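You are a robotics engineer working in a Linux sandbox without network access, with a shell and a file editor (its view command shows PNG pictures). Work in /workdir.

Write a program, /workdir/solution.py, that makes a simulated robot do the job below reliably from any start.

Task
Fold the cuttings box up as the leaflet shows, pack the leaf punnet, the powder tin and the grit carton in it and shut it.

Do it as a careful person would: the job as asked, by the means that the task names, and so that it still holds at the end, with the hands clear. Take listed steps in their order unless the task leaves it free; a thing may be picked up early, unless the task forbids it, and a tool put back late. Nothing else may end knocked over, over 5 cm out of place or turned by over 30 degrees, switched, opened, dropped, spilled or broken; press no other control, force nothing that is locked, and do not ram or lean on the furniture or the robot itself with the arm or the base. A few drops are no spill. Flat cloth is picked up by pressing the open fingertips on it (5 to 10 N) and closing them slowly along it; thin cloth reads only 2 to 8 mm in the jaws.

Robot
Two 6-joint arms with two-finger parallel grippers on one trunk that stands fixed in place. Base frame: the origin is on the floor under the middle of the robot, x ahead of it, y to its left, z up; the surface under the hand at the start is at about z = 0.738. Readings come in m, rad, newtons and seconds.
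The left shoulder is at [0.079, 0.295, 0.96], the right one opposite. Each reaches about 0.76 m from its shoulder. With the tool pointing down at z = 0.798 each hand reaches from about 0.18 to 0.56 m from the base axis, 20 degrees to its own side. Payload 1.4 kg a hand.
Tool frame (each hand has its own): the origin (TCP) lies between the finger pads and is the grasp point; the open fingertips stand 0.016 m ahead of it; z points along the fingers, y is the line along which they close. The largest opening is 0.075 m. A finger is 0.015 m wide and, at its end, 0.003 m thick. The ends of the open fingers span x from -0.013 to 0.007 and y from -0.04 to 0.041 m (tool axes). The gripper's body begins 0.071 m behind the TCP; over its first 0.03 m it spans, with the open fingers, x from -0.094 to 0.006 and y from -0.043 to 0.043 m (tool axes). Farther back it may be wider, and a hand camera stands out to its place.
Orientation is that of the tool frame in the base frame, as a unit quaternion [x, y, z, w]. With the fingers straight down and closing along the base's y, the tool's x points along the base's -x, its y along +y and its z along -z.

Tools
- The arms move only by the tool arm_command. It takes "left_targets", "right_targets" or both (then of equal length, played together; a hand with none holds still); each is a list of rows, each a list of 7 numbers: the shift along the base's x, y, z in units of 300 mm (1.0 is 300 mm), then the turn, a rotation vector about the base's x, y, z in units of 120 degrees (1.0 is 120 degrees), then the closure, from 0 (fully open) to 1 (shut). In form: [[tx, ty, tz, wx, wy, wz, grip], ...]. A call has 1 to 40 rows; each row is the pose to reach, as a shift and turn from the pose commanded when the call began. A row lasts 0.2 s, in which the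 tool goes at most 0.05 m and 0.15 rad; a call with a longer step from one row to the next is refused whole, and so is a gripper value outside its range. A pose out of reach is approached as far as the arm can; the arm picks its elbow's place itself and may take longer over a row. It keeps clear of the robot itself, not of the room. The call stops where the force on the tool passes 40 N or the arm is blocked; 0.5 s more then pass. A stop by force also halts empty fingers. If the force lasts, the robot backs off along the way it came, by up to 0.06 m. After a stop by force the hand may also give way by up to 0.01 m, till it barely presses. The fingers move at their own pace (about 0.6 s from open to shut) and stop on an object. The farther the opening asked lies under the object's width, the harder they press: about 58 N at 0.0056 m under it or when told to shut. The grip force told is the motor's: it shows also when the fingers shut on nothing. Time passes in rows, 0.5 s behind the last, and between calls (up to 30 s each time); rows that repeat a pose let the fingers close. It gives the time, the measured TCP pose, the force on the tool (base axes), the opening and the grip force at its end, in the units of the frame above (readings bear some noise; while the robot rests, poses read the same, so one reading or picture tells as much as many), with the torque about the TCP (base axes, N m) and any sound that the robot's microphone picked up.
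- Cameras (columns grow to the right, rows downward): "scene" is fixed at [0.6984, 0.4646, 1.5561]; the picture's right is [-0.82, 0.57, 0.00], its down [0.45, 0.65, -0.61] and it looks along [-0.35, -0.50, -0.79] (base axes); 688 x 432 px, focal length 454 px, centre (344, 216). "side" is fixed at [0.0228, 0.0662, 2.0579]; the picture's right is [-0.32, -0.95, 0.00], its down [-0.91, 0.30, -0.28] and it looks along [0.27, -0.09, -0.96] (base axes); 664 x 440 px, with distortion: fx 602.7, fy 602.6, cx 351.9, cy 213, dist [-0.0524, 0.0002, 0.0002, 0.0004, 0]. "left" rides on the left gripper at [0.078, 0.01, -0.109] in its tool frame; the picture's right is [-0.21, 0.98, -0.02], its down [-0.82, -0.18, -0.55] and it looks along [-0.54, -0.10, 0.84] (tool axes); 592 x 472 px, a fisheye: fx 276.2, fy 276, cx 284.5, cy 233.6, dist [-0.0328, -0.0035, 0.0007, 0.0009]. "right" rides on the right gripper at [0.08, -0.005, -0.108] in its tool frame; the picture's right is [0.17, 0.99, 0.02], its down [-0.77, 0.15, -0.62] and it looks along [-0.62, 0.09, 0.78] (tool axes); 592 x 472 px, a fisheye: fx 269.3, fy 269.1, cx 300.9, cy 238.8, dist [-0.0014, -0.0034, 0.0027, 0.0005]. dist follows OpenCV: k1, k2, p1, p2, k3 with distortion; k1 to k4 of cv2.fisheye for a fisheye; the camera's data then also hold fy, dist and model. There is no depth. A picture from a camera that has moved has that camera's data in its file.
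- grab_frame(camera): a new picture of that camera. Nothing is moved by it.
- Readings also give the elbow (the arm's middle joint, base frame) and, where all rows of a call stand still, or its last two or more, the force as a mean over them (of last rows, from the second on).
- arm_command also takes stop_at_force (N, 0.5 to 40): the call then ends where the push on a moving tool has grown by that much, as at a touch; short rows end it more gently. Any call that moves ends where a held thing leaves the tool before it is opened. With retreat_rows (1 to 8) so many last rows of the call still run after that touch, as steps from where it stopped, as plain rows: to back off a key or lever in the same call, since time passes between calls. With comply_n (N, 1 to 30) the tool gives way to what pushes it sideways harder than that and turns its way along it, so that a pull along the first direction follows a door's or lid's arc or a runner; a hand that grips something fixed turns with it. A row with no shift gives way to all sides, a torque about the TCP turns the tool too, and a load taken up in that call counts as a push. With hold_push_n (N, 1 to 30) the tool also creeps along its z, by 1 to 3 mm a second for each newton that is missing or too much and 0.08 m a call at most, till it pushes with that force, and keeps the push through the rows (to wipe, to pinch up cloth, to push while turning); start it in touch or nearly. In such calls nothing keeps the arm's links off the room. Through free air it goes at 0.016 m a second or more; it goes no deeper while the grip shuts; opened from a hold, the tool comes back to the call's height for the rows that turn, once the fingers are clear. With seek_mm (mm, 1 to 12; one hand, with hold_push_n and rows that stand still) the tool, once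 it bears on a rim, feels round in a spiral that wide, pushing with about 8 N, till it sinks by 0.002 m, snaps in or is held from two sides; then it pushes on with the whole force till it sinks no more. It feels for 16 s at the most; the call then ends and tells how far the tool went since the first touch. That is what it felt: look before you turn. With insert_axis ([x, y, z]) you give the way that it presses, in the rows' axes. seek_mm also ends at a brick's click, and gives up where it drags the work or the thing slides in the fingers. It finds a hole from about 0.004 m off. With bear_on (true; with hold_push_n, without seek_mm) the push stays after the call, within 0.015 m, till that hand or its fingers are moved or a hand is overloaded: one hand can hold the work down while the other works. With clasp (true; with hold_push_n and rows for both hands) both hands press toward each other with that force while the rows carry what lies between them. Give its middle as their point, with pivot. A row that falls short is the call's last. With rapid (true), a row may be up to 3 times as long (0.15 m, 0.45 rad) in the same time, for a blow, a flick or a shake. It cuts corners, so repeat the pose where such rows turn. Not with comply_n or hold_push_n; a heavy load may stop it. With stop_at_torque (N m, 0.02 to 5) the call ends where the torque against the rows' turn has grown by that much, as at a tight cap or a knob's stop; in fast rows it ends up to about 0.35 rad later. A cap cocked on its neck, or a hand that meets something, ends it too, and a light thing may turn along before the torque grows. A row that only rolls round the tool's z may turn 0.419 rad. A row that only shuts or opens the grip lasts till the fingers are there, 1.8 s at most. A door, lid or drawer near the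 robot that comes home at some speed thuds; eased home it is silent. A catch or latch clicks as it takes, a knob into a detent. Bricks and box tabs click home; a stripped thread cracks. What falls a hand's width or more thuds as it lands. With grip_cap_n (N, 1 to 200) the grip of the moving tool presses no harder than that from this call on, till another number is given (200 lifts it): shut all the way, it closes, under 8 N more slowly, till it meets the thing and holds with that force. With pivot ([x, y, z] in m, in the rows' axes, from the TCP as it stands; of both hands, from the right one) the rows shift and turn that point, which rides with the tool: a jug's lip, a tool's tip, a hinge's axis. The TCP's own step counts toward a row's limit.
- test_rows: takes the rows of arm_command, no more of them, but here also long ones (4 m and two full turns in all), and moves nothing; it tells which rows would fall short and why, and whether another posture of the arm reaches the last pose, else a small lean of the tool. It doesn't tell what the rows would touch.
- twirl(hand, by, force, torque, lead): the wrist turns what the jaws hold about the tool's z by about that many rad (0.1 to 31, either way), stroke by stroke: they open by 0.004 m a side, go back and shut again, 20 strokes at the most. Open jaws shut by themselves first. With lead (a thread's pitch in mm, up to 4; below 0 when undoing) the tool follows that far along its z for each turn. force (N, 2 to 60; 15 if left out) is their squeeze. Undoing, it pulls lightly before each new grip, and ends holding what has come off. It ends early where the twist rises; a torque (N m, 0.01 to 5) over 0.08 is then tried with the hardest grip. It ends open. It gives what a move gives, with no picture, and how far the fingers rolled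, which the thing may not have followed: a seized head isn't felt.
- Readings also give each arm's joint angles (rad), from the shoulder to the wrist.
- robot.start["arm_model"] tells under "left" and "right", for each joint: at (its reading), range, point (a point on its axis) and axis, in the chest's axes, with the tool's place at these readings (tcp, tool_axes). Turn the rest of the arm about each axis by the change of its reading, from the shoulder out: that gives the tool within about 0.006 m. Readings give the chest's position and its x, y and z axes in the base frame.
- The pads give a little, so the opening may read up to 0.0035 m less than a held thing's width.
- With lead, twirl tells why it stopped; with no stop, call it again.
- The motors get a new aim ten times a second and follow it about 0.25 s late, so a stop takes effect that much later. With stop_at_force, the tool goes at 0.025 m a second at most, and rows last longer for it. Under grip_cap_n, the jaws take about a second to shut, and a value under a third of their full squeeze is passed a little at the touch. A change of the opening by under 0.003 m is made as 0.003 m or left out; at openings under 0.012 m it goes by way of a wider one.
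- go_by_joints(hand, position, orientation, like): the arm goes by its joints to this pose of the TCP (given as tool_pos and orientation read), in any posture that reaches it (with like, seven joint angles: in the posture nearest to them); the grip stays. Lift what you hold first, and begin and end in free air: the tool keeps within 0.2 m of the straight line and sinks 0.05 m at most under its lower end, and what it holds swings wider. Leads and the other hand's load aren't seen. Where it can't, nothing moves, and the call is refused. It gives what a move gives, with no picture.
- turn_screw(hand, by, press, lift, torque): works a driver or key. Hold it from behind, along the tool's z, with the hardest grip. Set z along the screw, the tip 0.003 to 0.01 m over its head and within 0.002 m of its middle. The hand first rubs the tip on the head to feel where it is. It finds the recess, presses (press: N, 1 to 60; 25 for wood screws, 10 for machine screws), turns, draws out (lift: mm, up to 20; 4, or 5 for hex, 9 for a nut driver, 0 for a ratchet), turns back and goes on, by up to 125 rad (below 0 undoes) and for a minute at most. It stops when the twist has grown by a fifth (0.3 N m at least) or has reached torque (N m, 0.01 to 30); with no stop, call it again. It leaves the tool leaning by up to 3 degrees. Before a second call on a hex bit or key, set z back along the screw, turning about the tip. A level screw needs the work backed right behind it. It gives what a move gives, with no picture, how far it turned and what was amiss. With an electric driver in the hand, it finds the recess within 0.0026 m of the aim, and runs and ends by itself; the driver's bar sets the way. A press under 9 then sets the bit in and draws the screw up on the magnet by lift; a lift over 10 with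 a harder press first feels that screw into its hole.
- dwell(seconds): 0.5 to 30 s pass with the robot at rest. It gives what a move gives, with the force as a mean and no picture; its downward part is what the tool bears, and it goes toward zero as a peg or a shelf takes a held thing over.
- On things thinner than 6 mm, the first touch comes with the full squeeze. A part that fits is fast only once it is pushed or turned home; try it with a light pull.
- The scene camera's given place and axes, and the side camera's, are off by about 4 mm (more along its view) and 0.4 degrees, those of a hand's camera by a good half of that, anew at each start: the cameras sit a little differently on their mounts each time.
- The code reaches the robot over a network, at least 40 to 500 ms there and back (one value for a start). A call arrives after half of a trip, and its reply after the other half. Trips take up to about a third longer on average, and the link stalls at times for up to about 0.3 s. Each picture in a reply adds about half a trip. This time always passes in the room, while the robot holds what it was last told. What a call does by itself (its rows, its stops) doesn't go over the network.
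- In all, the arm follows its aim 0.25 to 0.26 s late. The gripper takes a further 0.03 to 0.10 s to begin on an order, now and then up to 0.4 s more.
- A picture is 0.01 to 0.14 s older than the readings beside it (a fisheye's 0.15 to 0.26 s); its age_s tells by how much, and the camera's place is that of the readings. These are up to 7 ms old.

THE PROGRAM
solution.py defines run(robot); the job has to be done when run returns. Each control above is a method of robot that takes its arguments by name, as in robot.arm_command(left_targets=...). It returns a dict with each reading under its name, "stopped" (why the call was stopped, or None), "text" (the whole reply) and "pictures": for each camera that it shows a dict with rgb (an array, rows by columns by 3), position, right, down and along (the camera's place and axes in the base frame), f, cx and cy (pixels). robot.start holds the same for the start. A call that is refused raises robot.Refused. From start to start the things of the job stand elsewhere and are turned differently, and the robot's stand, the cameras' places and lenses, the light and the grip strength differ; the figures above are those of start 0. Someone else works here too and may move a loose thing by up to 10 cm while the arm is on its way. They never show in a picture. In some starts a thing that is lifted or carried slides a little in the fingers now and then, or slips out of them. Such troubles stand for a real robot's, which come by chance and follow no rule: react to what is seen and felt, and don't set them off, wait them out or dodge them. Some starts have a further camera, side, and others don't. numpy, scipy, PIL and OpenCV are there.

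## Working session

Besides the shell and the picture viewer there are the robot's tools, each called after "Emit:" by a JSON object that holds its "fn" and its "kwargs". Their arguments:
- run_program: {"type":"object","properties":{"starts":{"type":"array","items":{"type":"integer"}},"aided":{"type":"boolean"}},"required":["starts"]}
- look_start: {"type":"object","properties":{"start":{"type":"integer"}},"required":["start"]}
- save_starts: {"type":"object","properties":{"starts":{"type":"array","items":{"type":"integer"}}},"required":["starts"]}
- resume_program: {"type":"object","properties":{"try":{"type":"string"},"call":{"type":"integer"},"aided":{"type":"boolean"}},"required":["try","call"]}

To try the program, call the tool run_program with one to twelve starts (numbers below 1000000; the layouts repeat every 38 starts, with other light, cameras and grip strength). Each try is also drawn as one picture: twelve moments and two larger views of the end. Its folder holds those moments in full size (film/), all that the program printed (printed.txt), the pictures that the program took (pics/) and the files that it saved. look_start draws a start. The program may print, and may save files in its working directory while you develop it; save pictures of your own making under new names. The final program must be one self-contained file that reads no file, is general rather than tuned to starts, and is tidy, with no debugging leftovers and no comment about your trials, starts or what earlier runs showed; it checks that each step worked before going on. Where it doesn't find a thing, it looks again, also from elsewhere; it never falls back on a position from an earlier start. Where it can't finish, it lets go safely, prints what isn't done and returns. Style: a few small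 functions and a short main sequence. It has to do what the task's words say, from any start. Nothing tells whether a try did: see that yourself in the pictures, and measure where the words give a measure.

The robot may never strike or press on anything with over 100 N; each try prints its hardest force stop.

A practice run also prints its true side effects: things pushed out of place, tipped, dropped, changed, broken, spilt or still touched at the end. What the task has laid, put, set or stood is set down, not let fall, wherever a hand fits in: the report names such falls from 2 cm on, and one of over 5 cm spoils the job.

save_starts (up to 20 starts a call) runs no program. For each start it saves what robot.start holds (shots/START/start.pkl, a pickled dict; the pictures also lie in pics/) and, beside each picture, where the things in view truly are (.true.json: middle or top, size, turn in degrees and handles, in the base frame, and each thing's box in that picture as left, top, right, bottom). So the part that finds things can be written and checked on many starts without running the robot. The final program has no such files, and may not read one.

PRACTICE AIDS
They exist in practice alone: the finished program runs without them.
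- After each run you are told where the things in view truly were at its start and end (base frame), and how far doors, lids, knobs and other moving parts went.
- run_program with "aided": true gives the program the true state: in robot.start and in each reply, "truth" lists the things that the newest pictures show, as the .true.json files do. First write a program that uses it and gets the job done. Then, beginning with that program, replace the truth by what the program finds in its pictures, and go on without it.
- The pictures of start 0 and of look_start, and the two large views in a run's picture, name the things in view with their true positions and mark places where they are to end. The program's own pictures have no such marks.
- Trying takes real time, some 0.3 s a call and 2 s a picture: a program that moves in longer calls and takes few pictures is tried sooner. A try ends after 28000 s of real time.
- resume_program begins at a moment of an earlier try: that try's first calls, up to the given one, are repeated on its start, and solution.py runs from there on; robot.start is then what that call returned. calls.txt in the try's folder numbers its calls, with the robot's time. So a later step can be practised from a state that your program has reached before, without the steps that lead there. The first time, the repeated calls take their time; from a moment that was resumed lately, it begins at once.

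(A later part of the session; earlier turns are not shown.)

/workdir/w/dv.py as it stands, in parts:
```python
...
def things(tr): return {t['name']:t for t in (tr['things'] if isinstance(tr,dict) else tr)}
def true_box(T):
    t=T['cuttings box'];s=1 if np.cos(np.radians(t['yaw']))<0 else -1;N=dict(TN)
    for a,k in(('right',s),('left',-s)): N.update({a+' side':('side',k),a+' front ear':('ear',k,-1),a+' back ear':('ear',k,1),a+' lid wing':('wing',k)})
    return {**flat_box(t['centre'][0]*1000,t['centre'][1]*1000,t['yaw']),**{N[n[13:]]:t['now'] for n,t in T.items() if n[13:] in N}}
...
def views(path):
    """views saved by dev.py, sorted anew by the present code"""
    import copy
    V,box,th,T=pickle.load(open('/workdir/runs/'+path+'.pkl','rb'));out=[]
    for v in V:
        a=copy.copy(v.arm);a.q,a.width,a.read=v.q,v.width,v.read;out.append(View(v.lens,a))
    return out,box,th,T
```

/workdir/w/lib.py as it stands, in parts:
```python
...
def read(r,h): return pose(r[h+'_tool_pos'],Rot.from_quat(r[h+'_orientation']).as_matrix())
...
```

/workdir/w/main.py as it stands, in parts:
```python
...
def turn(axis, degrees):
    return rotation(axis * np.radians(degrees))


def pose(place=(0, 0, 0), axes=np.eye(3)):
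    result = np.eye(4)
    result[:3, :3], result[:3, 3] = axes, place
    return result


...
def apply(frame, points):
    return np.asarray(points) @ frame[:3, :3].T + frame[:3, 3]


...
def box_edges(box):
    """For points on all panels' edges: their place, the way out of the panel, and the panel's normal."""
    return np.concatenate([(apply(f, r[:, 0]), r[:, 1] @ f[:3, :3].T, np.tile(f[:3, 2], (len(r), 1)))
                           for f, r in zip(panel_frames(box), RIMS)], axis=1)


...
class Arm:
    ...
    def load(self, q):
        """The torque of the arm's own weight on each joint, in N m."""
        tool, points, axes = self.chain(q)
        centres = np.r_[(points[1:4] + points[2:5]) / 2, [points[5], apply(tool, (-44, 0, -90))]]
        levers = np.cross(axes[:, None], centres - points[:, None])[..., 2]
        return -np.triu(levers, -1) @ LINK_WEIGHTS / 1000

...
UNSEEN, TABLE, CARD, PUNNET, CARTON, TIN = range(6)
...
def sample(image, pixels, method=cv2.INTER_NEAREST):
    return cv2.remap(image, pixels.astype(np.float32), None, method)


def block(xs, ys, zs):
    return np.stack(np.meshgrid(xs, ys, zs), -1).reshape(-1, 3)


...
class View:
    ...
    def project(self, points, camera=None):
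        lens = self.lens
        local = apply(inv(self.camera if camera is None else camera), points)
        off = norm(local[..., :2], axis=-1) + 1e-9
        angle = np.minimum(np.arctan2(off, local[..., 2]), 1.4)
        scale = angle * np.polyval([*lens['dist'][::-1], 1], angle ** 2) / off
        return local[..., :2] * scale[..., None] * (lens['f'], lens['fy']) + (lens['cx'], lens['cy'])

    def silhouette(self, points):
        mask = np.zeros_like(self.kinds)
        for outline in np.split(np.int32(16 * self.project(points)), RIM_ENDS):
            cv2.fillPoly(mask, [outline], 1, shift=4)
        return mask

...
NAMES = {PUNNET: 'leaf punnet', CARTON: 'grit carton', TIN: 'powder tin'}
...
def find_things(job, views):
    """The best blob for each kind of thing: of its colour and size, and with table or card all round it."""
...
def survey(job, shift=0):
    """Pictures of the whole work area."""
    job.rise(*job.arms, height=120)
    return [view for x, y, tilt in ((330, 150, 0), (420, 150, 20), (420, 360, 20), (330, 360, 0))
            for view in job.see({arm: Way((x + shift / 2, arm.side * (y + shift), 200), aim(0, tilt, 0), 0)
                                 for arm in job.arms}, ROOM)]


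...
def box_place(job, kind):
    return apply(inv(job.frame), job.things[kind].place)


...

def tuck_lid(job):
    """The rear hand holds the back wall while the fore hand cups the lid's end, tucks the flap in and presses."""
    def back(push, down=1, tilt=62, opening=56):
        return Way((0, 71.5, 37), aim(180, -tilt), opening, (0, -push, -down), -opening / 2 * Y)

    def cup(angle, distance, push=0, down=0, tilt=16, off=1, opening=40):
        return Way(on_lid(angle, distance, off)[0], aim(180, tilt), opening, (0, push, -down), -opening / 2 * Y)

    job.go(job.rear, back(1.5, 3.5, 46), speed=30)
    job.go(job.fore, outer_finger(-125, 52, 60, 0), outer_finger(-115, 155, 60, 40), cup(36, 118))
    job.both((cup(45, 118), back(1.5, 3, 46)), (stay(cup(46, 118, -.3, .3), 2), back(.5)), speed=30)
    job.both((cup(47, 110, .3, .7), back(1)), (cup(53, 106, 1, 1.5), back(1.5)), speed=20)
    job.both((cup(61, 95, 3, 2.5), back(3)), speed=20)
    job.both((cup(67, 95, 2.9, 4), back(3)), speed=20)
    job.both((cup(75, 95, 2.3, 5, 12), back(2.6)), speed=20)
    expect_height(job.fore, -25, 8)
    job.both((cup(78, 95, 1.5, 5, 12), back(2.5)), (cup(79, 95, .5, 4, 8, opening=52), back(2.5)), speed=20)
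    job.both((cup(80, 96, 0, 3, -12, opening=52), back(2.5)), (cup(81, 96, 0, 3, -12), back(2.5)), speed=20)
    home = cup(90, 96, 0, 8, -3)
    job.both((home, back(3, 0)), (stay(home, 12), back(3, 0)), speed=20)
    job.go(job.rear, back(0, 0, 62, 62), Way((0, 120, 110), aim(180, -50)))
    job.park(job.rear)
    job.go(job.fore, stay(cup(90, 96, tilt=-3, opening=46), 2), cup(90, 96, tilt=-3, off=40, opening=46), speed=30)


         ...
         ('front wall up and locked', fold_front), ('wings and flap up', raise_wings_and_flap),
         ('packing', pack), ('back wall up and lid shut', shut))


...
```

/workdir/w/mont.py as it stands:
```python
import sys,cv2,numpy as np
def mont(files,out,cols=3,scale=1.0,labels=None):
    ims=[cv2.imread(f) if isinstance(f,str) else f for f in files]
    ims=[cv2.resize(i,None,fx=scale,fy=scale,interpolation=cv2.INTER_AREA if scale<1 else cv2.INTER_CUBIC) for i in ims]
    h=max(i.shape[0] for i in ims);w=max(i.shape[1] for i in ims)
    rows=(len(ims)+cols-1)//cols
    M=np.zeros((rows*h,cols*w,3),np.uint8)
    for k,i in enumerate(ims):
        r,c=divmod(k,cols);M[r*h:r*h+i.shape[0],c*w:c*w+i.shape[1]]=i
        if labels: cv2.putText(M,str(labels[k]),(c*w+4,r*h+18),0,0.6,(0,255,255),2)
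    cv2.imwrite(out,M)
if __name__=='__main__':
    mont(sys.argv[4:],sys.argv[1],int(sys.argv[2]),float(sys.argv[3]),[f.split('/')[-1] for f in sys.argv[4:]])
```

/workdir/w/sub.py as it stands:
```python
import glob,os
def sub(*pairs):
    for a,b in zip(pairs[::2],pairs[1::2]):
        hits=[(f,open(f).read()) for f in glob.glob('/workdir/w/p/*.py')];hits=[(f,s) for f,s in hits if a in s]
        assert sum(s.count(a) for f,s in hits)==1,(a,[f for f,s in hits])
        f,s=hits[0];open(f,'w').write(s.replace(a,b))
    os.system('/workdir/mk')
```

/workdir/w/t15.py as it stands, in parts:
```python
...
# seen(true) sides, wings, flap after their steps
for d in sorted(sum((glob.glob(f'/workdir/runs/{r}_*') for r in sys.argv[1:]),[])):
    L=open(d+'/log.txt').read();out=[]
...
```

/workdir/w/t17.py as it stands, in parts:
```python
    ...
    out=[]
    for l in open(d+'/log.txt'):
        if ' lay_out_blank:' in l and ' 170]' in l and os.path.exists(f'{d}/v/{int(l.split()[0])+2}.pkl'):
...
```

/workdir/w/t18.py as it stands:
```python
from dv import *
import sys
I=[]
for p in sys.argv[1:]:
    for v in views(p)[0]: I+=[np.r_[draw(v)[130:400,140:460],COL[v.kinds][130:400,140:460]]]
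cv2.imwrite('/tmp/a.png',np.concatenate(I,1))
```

View /tmp/a.png

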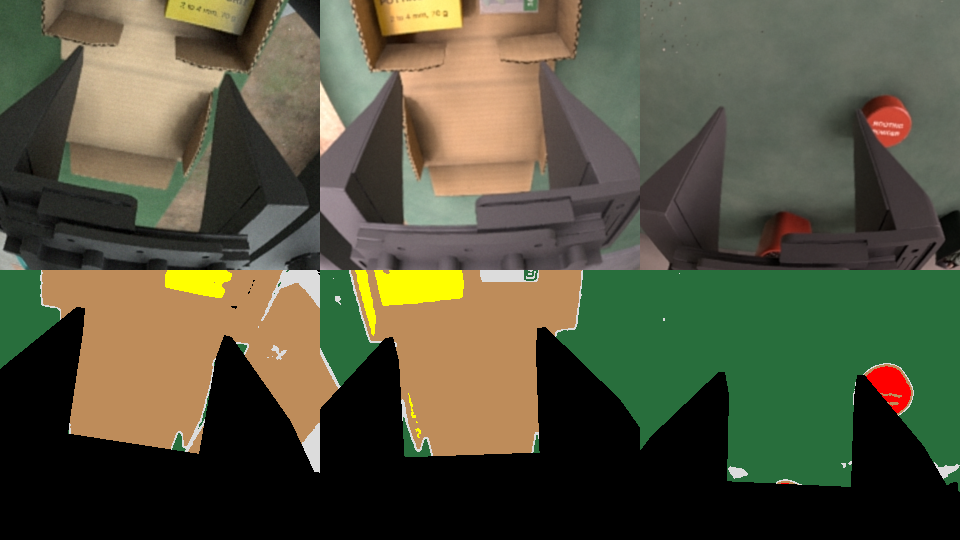

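```bash
cd /workdir/w; cat > t19.py <<'E'
import sys,glob,re,pickle,os
from dv import *
H=np.zeros((3,200,200));rows=[]
for d in sorted(sum((glob.glob(f'/workdir/runs/{r}_*') for r in sys.argv[1:]),[])):
    L=open(d+'/log.txt').read()
    if 'packing\n' not in L or 'back wall up and lid shut\n' not in L: continue
    n=re.findall(r'THINGS (\d+)',L.split('back wall up and lid shut\n')[0])[-1]
    V,b,_,T=views(f'{d[14:]}/v/{n}');v=V[0]
    rgb = cv2.GaussianBlur(v.lens['rgb'].astype(np.float32), (0, 0), .8)
    grey = sample(rgb, v.project(block([0], range(-22, 23, 2), range(-90, -70, 2)), v.mount)[None])[0] + 8
    rgb = (rgb + 8) / np.median(grey / grey[:, 1:2], axis=0);ry=-np.diff(np.log(rgb))
    def mask(k,g,zs):
        t=T[NAMES[k]];s=1000*np.array(t['size'])/2;P=apply(pose(1000*np.array(t['centre']),turn(Z,t['yaw'])),block((-s[0]-g,s[0]+g),(-s[1]-g,s[1]+g),[z*s[2] for z in zs]))
        return cv2.fillConvexPoly(np.zeros_like(v.kinds),cv2.convexHull(v.project(P).astype(np.int32)),1)>0
    c=mask(CARTON,-3,[1]);card=cv2.erode(v.silhouette(box_edges(true_box(T))[0]),np.ones((7,7)))>0
    for k in NAMES: card&=~mask(k,3,[-1,1])
    card&=v.kinds!=UNSEEN
    for i,m in enumerate((c,card)): H[i]+=np.histogram2d(ry[m][:,1],ry[m][:,0],200,[(-.2,1.8),(-.3,.9)])[0]
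    rows.append((d[14:],rgb[c],rgb[card]))
pickle.dump(rows,open('/tmp/rows.pkl','wb'))
im=np.uint8(np.clip(np.log1p(H[[1,0,0]])*45,0,255)).transpose(1,2,0)[::-1];im=cv2.resize(im,None,fx=3,fy=3,interpolation=0)
for r in (0,.2,.4,.6): x=int((r+.3)/1.2*600);cv2.line(im,(x,0),(x,600),(90,90,90));cv2.putText(im,str(r),(x,590),0,.5,(255,255,255))
for r in (0,.4,.8,1.2): y=600-int((r+.2)/2*600);cv2.line(im,(0,y),(600,y),(90,90,90));cv2.putText(im,str(r),(0,y),0,.5,(255,255,255))
cv2.imwrite('/tmp/a.png',im)
E
python3 t19.py 066 067 068 069 070 072 073 075
```

```text
(no output)
```

View /tmp/a.png

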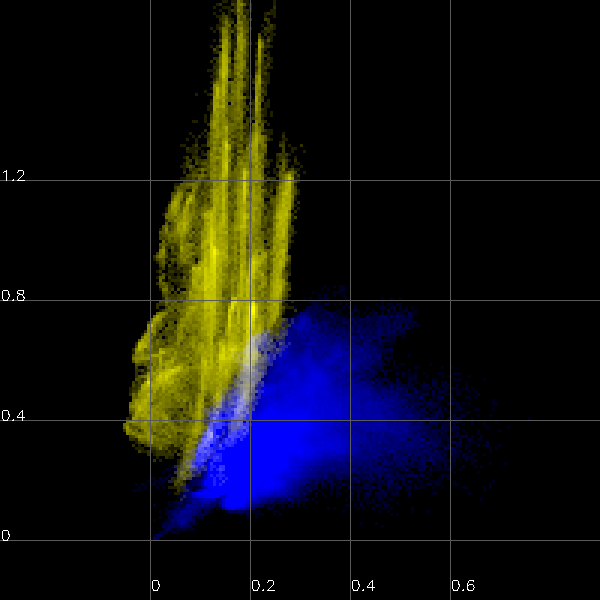

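```bash
cd /workdir/w; python3 - <<'E'
from dv import *
rows=pickle.load(open('/tmp/rows.pkl','rb'))
def old(p):
    r,y=-np.diff(np.log(p)).T;return (y>.55)&(p[:,0]>90)|(y>.38)&(p[:,1]-p[:,2]>58)
def new(a,b,c):
    def f(p):
        r,y=-np.diff(np.log(p)).T;return y>np.maximum(c,a+b*r)
    return f
for n,f in [('old',old)]+[((a,b,c),new(a,b,c)) for a,b,c in((.15,2.3,.35),(.2,2,.35),(.25,1.8,.35),(.2,2.2,.35),(.3,1.6,.35),(.15,2,.35),(.25,1.6,.35))]:
    m=np.array([(1-f(c).mean(),f(k).mean()) for _,c,k in rows]);print(n,'miss',np.sort(m[:,0])[::-1][:5],'false',np.sort(m[:,1])[::-1][:5].round(3).tolist())
E
cat t12.py
```

```text
old miss [0.32 0.25 0.24 0.22 0.22] false [0.024, 0.019, 0.019, 0.018, 0.005]
(0.15, 2.3, 0.35) miss [0.4  0.3  0.19 0.19 0.14] false [0.023, 0.002, 0.0, 0.0, 0.0]
(0.2, 2, 0.35) miss [0.37 0.29 0.21 0.2  0.12] false [0.029, 0.001, 0.0, 0.0, 0.0]
(0.25, 1.8, 0.35) miss [0.4  0.3  0.24 0.22 0.19] false [0.026, 0.0, 0.0, 0.0, 0.0]
(0.2, 2.2, 0.35) miss [0.47 0.34 0.27 0.23 0.22] false [0.008, 0.0, 0.0, 0.0, 0.0]
(0.3, 1.6, 0.35) miss [0.43 0.31 0.27 0.25 0.24] false [0.022, 0.0, 0.0, 0.0, 0.0]
(0.15, 2, 0.35) miss [0.25 0.22 0.17 0.17 0.11] false [0.063, 0.023, 0.002, 0.001, 0.0]
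(0.25, 1.6, 0.35) miss [0.28 0.25 0.22 0.2  0.14] false [0.049, 0.004, 0.004, 0.001, 0.001]
"""re-run find_things on all saved views of runs; report misses and errors"""
from dv import *
import sys,glob,re,inspect,types
from multiprocessing import Pool
def one(a):
    d,n,kind=a;V=[]
    for m in ((n-9,n-6,n-3,n) if kind=='s' else (n,)):
        v,box,th,T=views(f'{d}/v/{m}');V+=v
    F=find_things(V) if len(inspect.signature(find_things).parameters)==1 else find_things(types.SimpleNamespace(box=box,frame=box_frame(box)),V)
    out=[]
    for k,name in NAMES.items():
        c=1000*np.array(T[name]['centre']);tip=(V[0].arm.tool(V[0].q))[:3,3]
        want=kind=='s' or norm((c-(tip if kind=='p' else box_frame(box)[:3,3]))[:2])<(25 if kind=='p' else 70)
        if want: out.append((kind,name,d,n,norm((F[k].place-c)[:2]) if k in F else 99,F[k].length/USUAL_SIZES[k][0] if k in F else 0,F[k].width/USUAL_SIZES[k][1] if k in F else 0))
    return out
if __name__=='__main__':
    J=[]
    for d in sorted(sum((glob.glob(f'/workdir/runs/{r}_*') for r in sys.argv[1:]),[])):
        L=open(d+'/log.txt').read().split('\n')
        for a,b in zip(L,L[1:]):
            if b.startswith('THINGS') and not a.startswith('CAL'): J.append((d[14:],int(b.split()[1]),'b' if 'at[0 40 110]' in a else 's' if ' 200]' in a else 'p'))
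    R=sum(Pool(6).map(one,J),[])
    for kind in 'pbs':
        for name in NAMES.values():
            r=[x for x in R if x[:2]==(kind,name)];e=np.array([x[4:] for x in r if x[4]<99])
            if len(e): print(kind,name,len(r),'err',np.percentile(e[:,0],[50,90]).round(1),'size',e[:,1:].min(0),e[:,1:].max(0),[(x[2],x[3],round(x[4])) for x in r if x[4]>6])
```

```bash
cd /workdir/w; sed -i 's/Pool(6)/Pool(2)/' t12.py; time python3 t12.py 069 070 072 073 074 075 | cut -c1-420; cat > e1.py <<'E'
from sub import sub
sub('''CARTON: (yellow > .55) & (rgb[..., 0] > 90) | (yellow > .38) & (rgb[..., 1] - rgb[..., 2] > 58),''','''CARTON: (yellow > .2 + 2 * red) & (yellow > .35) & (red > -.07),''')
E
python3 e1.py; echo; python3 t12.py 069 070 072 073 074 075 | cut -c1-420
```

```text
p leaf punnet 61 err [2.3 4. ] size [0.92 0.9 ] [1.09 1.13] [('074_start29', 30, 6), ('075_start29', 30, 7)]
p grit carton 59 err [2.3 4.5] size [0.94 0.98] [1.12 1.13] [('073_start17', 30, 7)]
p powder tin 56 err [2.1 3.3] size [0.88 0.86] [1.07 1.05] []
b leaf punnet 105 err [1.1 2.2] size [0.91 0.92] [1.11 1.16] [('075_start29', 307, 99)]
b grit carton 64 err [1.5 7.9] size [0.71 0.86] [1.39 1.17] [('069_start8', 256, 8), ('069_start8', 272, 9), ('070_start14', 321, 9), ('072_start35', 324, 6), ('072_start35', 340, 8), ('073_start35', 300, 7), ('073_start35', 316, 7), ('075_start29', 294, 9), ('075_start29', 307, 99), ('075_start33', 302, 9), ('075_start33', 319, 8), ('075_start33', 332, 8)]
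b powder tin 31 err [1.7 3.2] size [0.89 0.8 ] [1.12 1.11] []
s leaf punnet 9 err [4.2 4.6] size [0.86 0.96] [1.11 1.04] []
s grit carton 9 err [3.4 4.7] size [0.95 0.88] [1.14 1.14] []
s powder tin 9 err [2.5 4. ] size [0.89 0.8 ] [1.11 1.02] []

p leaf punnet 61 err [2.3 4. ] size [0.92 0.9 ] [1.09 1.13] [('074_start29', 30, 6), ('075_start29', 30, 7)]
p grit carton 59 err [2.3 4.6] size [0.92 1.02] [1.13 1.16] [('073_start17', 30, 7)]
p powder tin 56 err [2.1 3.3] size [0.88 0.86] [1.07 1.05] []
b leaf punnet 105 err [1.1 2.2] size [0.91 0.92] [1.11 1.16] [('075_start29', 307, 99)]
b grit carton 64 err [1.8 7.9] size [0.65 0.9 ] [1.2  1.19] [('070_start27', 279, 99), ('070_start27', 295, 99), ('072_start35', 324, 7), ('075_start29', 307, 99), ('075_start31', 308, 12), ('075_start31', 321, 9), ('075_start31', 338, 10), ('075_start31', 351, 10), ('075_start33', 302, 8), ('075_start33', 319, 8), ('075_start33', 332, 8)]
b powder tin 31 err [1.7 3.2] size [0.89 0.8 ] [1.12 1.11] []
s leaf punnet 9 err [4.2 4.6] size [0.86 0.96] [1.11 1.04] []
s grit carton 9 err [2.  3.3] size [1. 1.] [1.2  1.26] []
s powder tin 9 err [2.5 4. ] size [0.89 0.8 ] [1.11 1.02] []
real	0m22.849s
user	0m40.453s
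sys	0m4.310s
```

```bash
cd /workdir/w; sed -i 's/130:400,140:460/20:220,170:420/g' t18.py; python3 t18.py 075_start33/v/302 070_start27/v/279 075_start31/v/308 075_start29/v/307 072_start35/v/324;  W=170 ../lg 075_start29 294 308 | cut -c1-170
```

```text
295 set_right:1121 F[0 40 110] off[0 0 3] w75.0 K[0 310 130] off[1 2 1] w59.8
296 set_right:1121 F[17 -288 130] w75.0 K[36 351 130] w59.8
297 set_right:1122 K[49 28 35] off[2 0 0] w59.8
298 set_right:1123 K[49 28 10] off[2 1 -1] w59.8 | ear++=77
299 set_right:1124 K[49 28 20] off[0 -1 -2] w44.8 |   carton=[347   4  22]
300 set_down:704 K[31 27 32] w44.8 |   punnet=[423  28  14]  carton=[367   6  36]
301 set_down:705 K[31 27 10] off[1 0 6] w44.8 |   carton=[366   4  24]
302 set_down:708 K[31 27 60] off[-1 -2 2] w51.8
303 pack_one:1134 F[17 -288 130] off[0 -2 0] w75.0 K[31 27 80] w59.8
304 pack_one:1135 F[17 -288 130] off[0 -2 0] w75.0 K[31 27 80] w59.8
305 pack_one:1135 F[0 -210 130] w75.0 K[0 310 130] off[0 1 -2] w59.8
306 pack_one:1136 F[0 40 110] w75.0
THINGS 307
308 survey:740 F[0 40 120] w75.0 K[0 310 130] off[2 1 -1] w59.8
```

View /tmp/a.png

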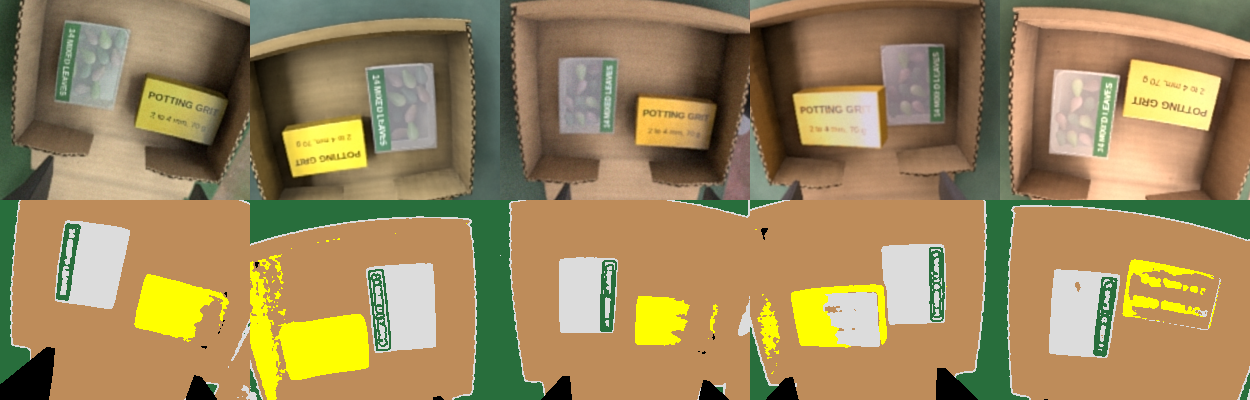

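```bash
cd /workdir/w; cat > e1.py <<'E'
from sub import sub
sub('''CARTON: (yellow > .2 + 2 * red) & (yellow > .35) & (red > -.07),''','''CARTON: (yellow > .55) & (rgb[..., 0] > 90) | (yellow > .38) & (rgb[..., 1] - rgb[..., 2] > 58),''',
'''        job.things[kind] = (find_things(job, job.see({job.fore: Way((0, 40, 110), aim(90), 75)})).get(kind)
                            or find_things(job, survey(job)).get(kind, job.things[kind]))
        place = box_place(job, kind)
        if done and norm(place - slot) < 8 and place[1] - job.things[kind].width / 2 > -52:
''','''        before = job.things[kind]
        thing = job.things[kind] = (find_things(job, job.see({job.fore: Way((0, 40, 110), aim(90), 75)})).get(kind)
                                    or find_things(job, survey(job)).get(kind, before))
        place, unsure = box_place(job, kind), abs(thing.length - before.length) / 2  # Glare may hide one end of it.
        if done and norm(place - slot) < 8 + unsure and place[1] - thing.width / 2 > -52:
''')
E
python3 e1.py; cd ..; ./sol ""; W=150 ./lq 075_start33 338 400 | grep "tuck\|raise\|LOOK" | sed 's/ear..=[-0-9]*//g; s/tuck_lid//' | sed -n 5,26p; grep LOOK runs/075_start33/log.txt | tail -3 | cut -c1-200
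```

```text
351 raise_back_wall K[0 104 56] off[1 -1 -2] w55 F[0 -72 40] off[2 -1 -3] w0 | y=-43 back=73
352 raise_back_wall K[0 66 67] off[-2 2 -3] w55 F[0 -72 40] off[1 1 -4] w0 | x=379 y=-42 back=90 lid=19
353 raise_back_wall K[0 53 56] off[-2 1 -1] w55 F[0 -72 40] off[2 0 -3] w0 | lid=50
354  K[0 52 57] off[-2 2 -4] w55 | lid=56
355  F[0 -18 144] off[-1 1 -2] w39.9
356  K[0 58 62] off[2 1 -7] w55 F[0 -33 131] off[1 -2 0] w39 | x=377 y=-47 yaw=-1 back=88 lid=49
357  K[0 58 62] off[3 0 -6] w55 F[0 -33 113] off[1 0 -4] w39 | back=86 lid=57 flap=96
358  K[0 58 62] off[4 -1 -4] w55 F[0 -32 95] off[0 5 1] w40 | x=378 y=-43 yaw=0 back=84 lid=65 flap=104
359  K[0 58 62] off[4 -1 -4] w55 F[0 -37 86] off[0 5 -4] w40 | back=85 lid=72
360  K[0 58 62] off[4 -1 -5] w55 F[0 -42 75] off[0 4 -6] w40 | y=-42 back=86 lid=80 flap=94
361  K[0 58 62] off[4 -1 -5] w55 F[0 -50 69] off[-1 7 -1] w52.5
362  K[0 58 62] off[4 -1 -5] w55 F[0 -45 74] off[1 -1 3] w40 | x=377 y=-53 yaw=-2
363  K[0 58 62] off[4 -4 0] w55 F[0 -47 56] off[0 -1 16] w40.5
364  K[0 58 62] off[4 -4 0] w55 F[0 -47 56] off[0 -1 16] w40.5
365  K[0 120 110] off[1 0 2] w61.7
366  K[0 120 110] off[0 0 3] w61.7
367  K[0 310 130] off[-1 0 -3] w61.7
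368  F[0 -50 95] off[0 3 2] w45 | lid=68 flap=75
LOOK 374 err: back=49(86) flap=67(75) side+=93(89) wing+=94(90) side-=94(89) wing-=96(95)
375 raise_back_wall K[0 302 55] off[-4 1 -1] w55 | back=49
376 raise_back_wall F[0 -85 40] off[3 0 1] w0 |
377 raise_back_wall K[0 156 35] off[2 1 2] w55 F[0 -72 40] off[2 3 1] w0 | y=-52 yaw=-1
LOOK 374 1cpu err: back=49(86) flap=67(75) side+=93(89) ear+-=84(90) ear++=84(89) wing+=94(90) side-=94(89) ear--=84(90) ear-+=84(89) wing-=96(95) | 
LOOK 401 1cpu err: back=49(87) flap=67(75) side+=93(89) ear+-=84(90) ear++=84(89) side-=94(89) ear--=84(90) ear-+=84(89) wing-=96(92) | 
LOOK 428 1cpu err: lid=90(95) flap=70(84) side+=93(90) ear+-=84(90) ear++=84(90) wing+=94(91) side-=94(90) ear--=84(90) ear-+=84(90) wing-=96(90) | 
```

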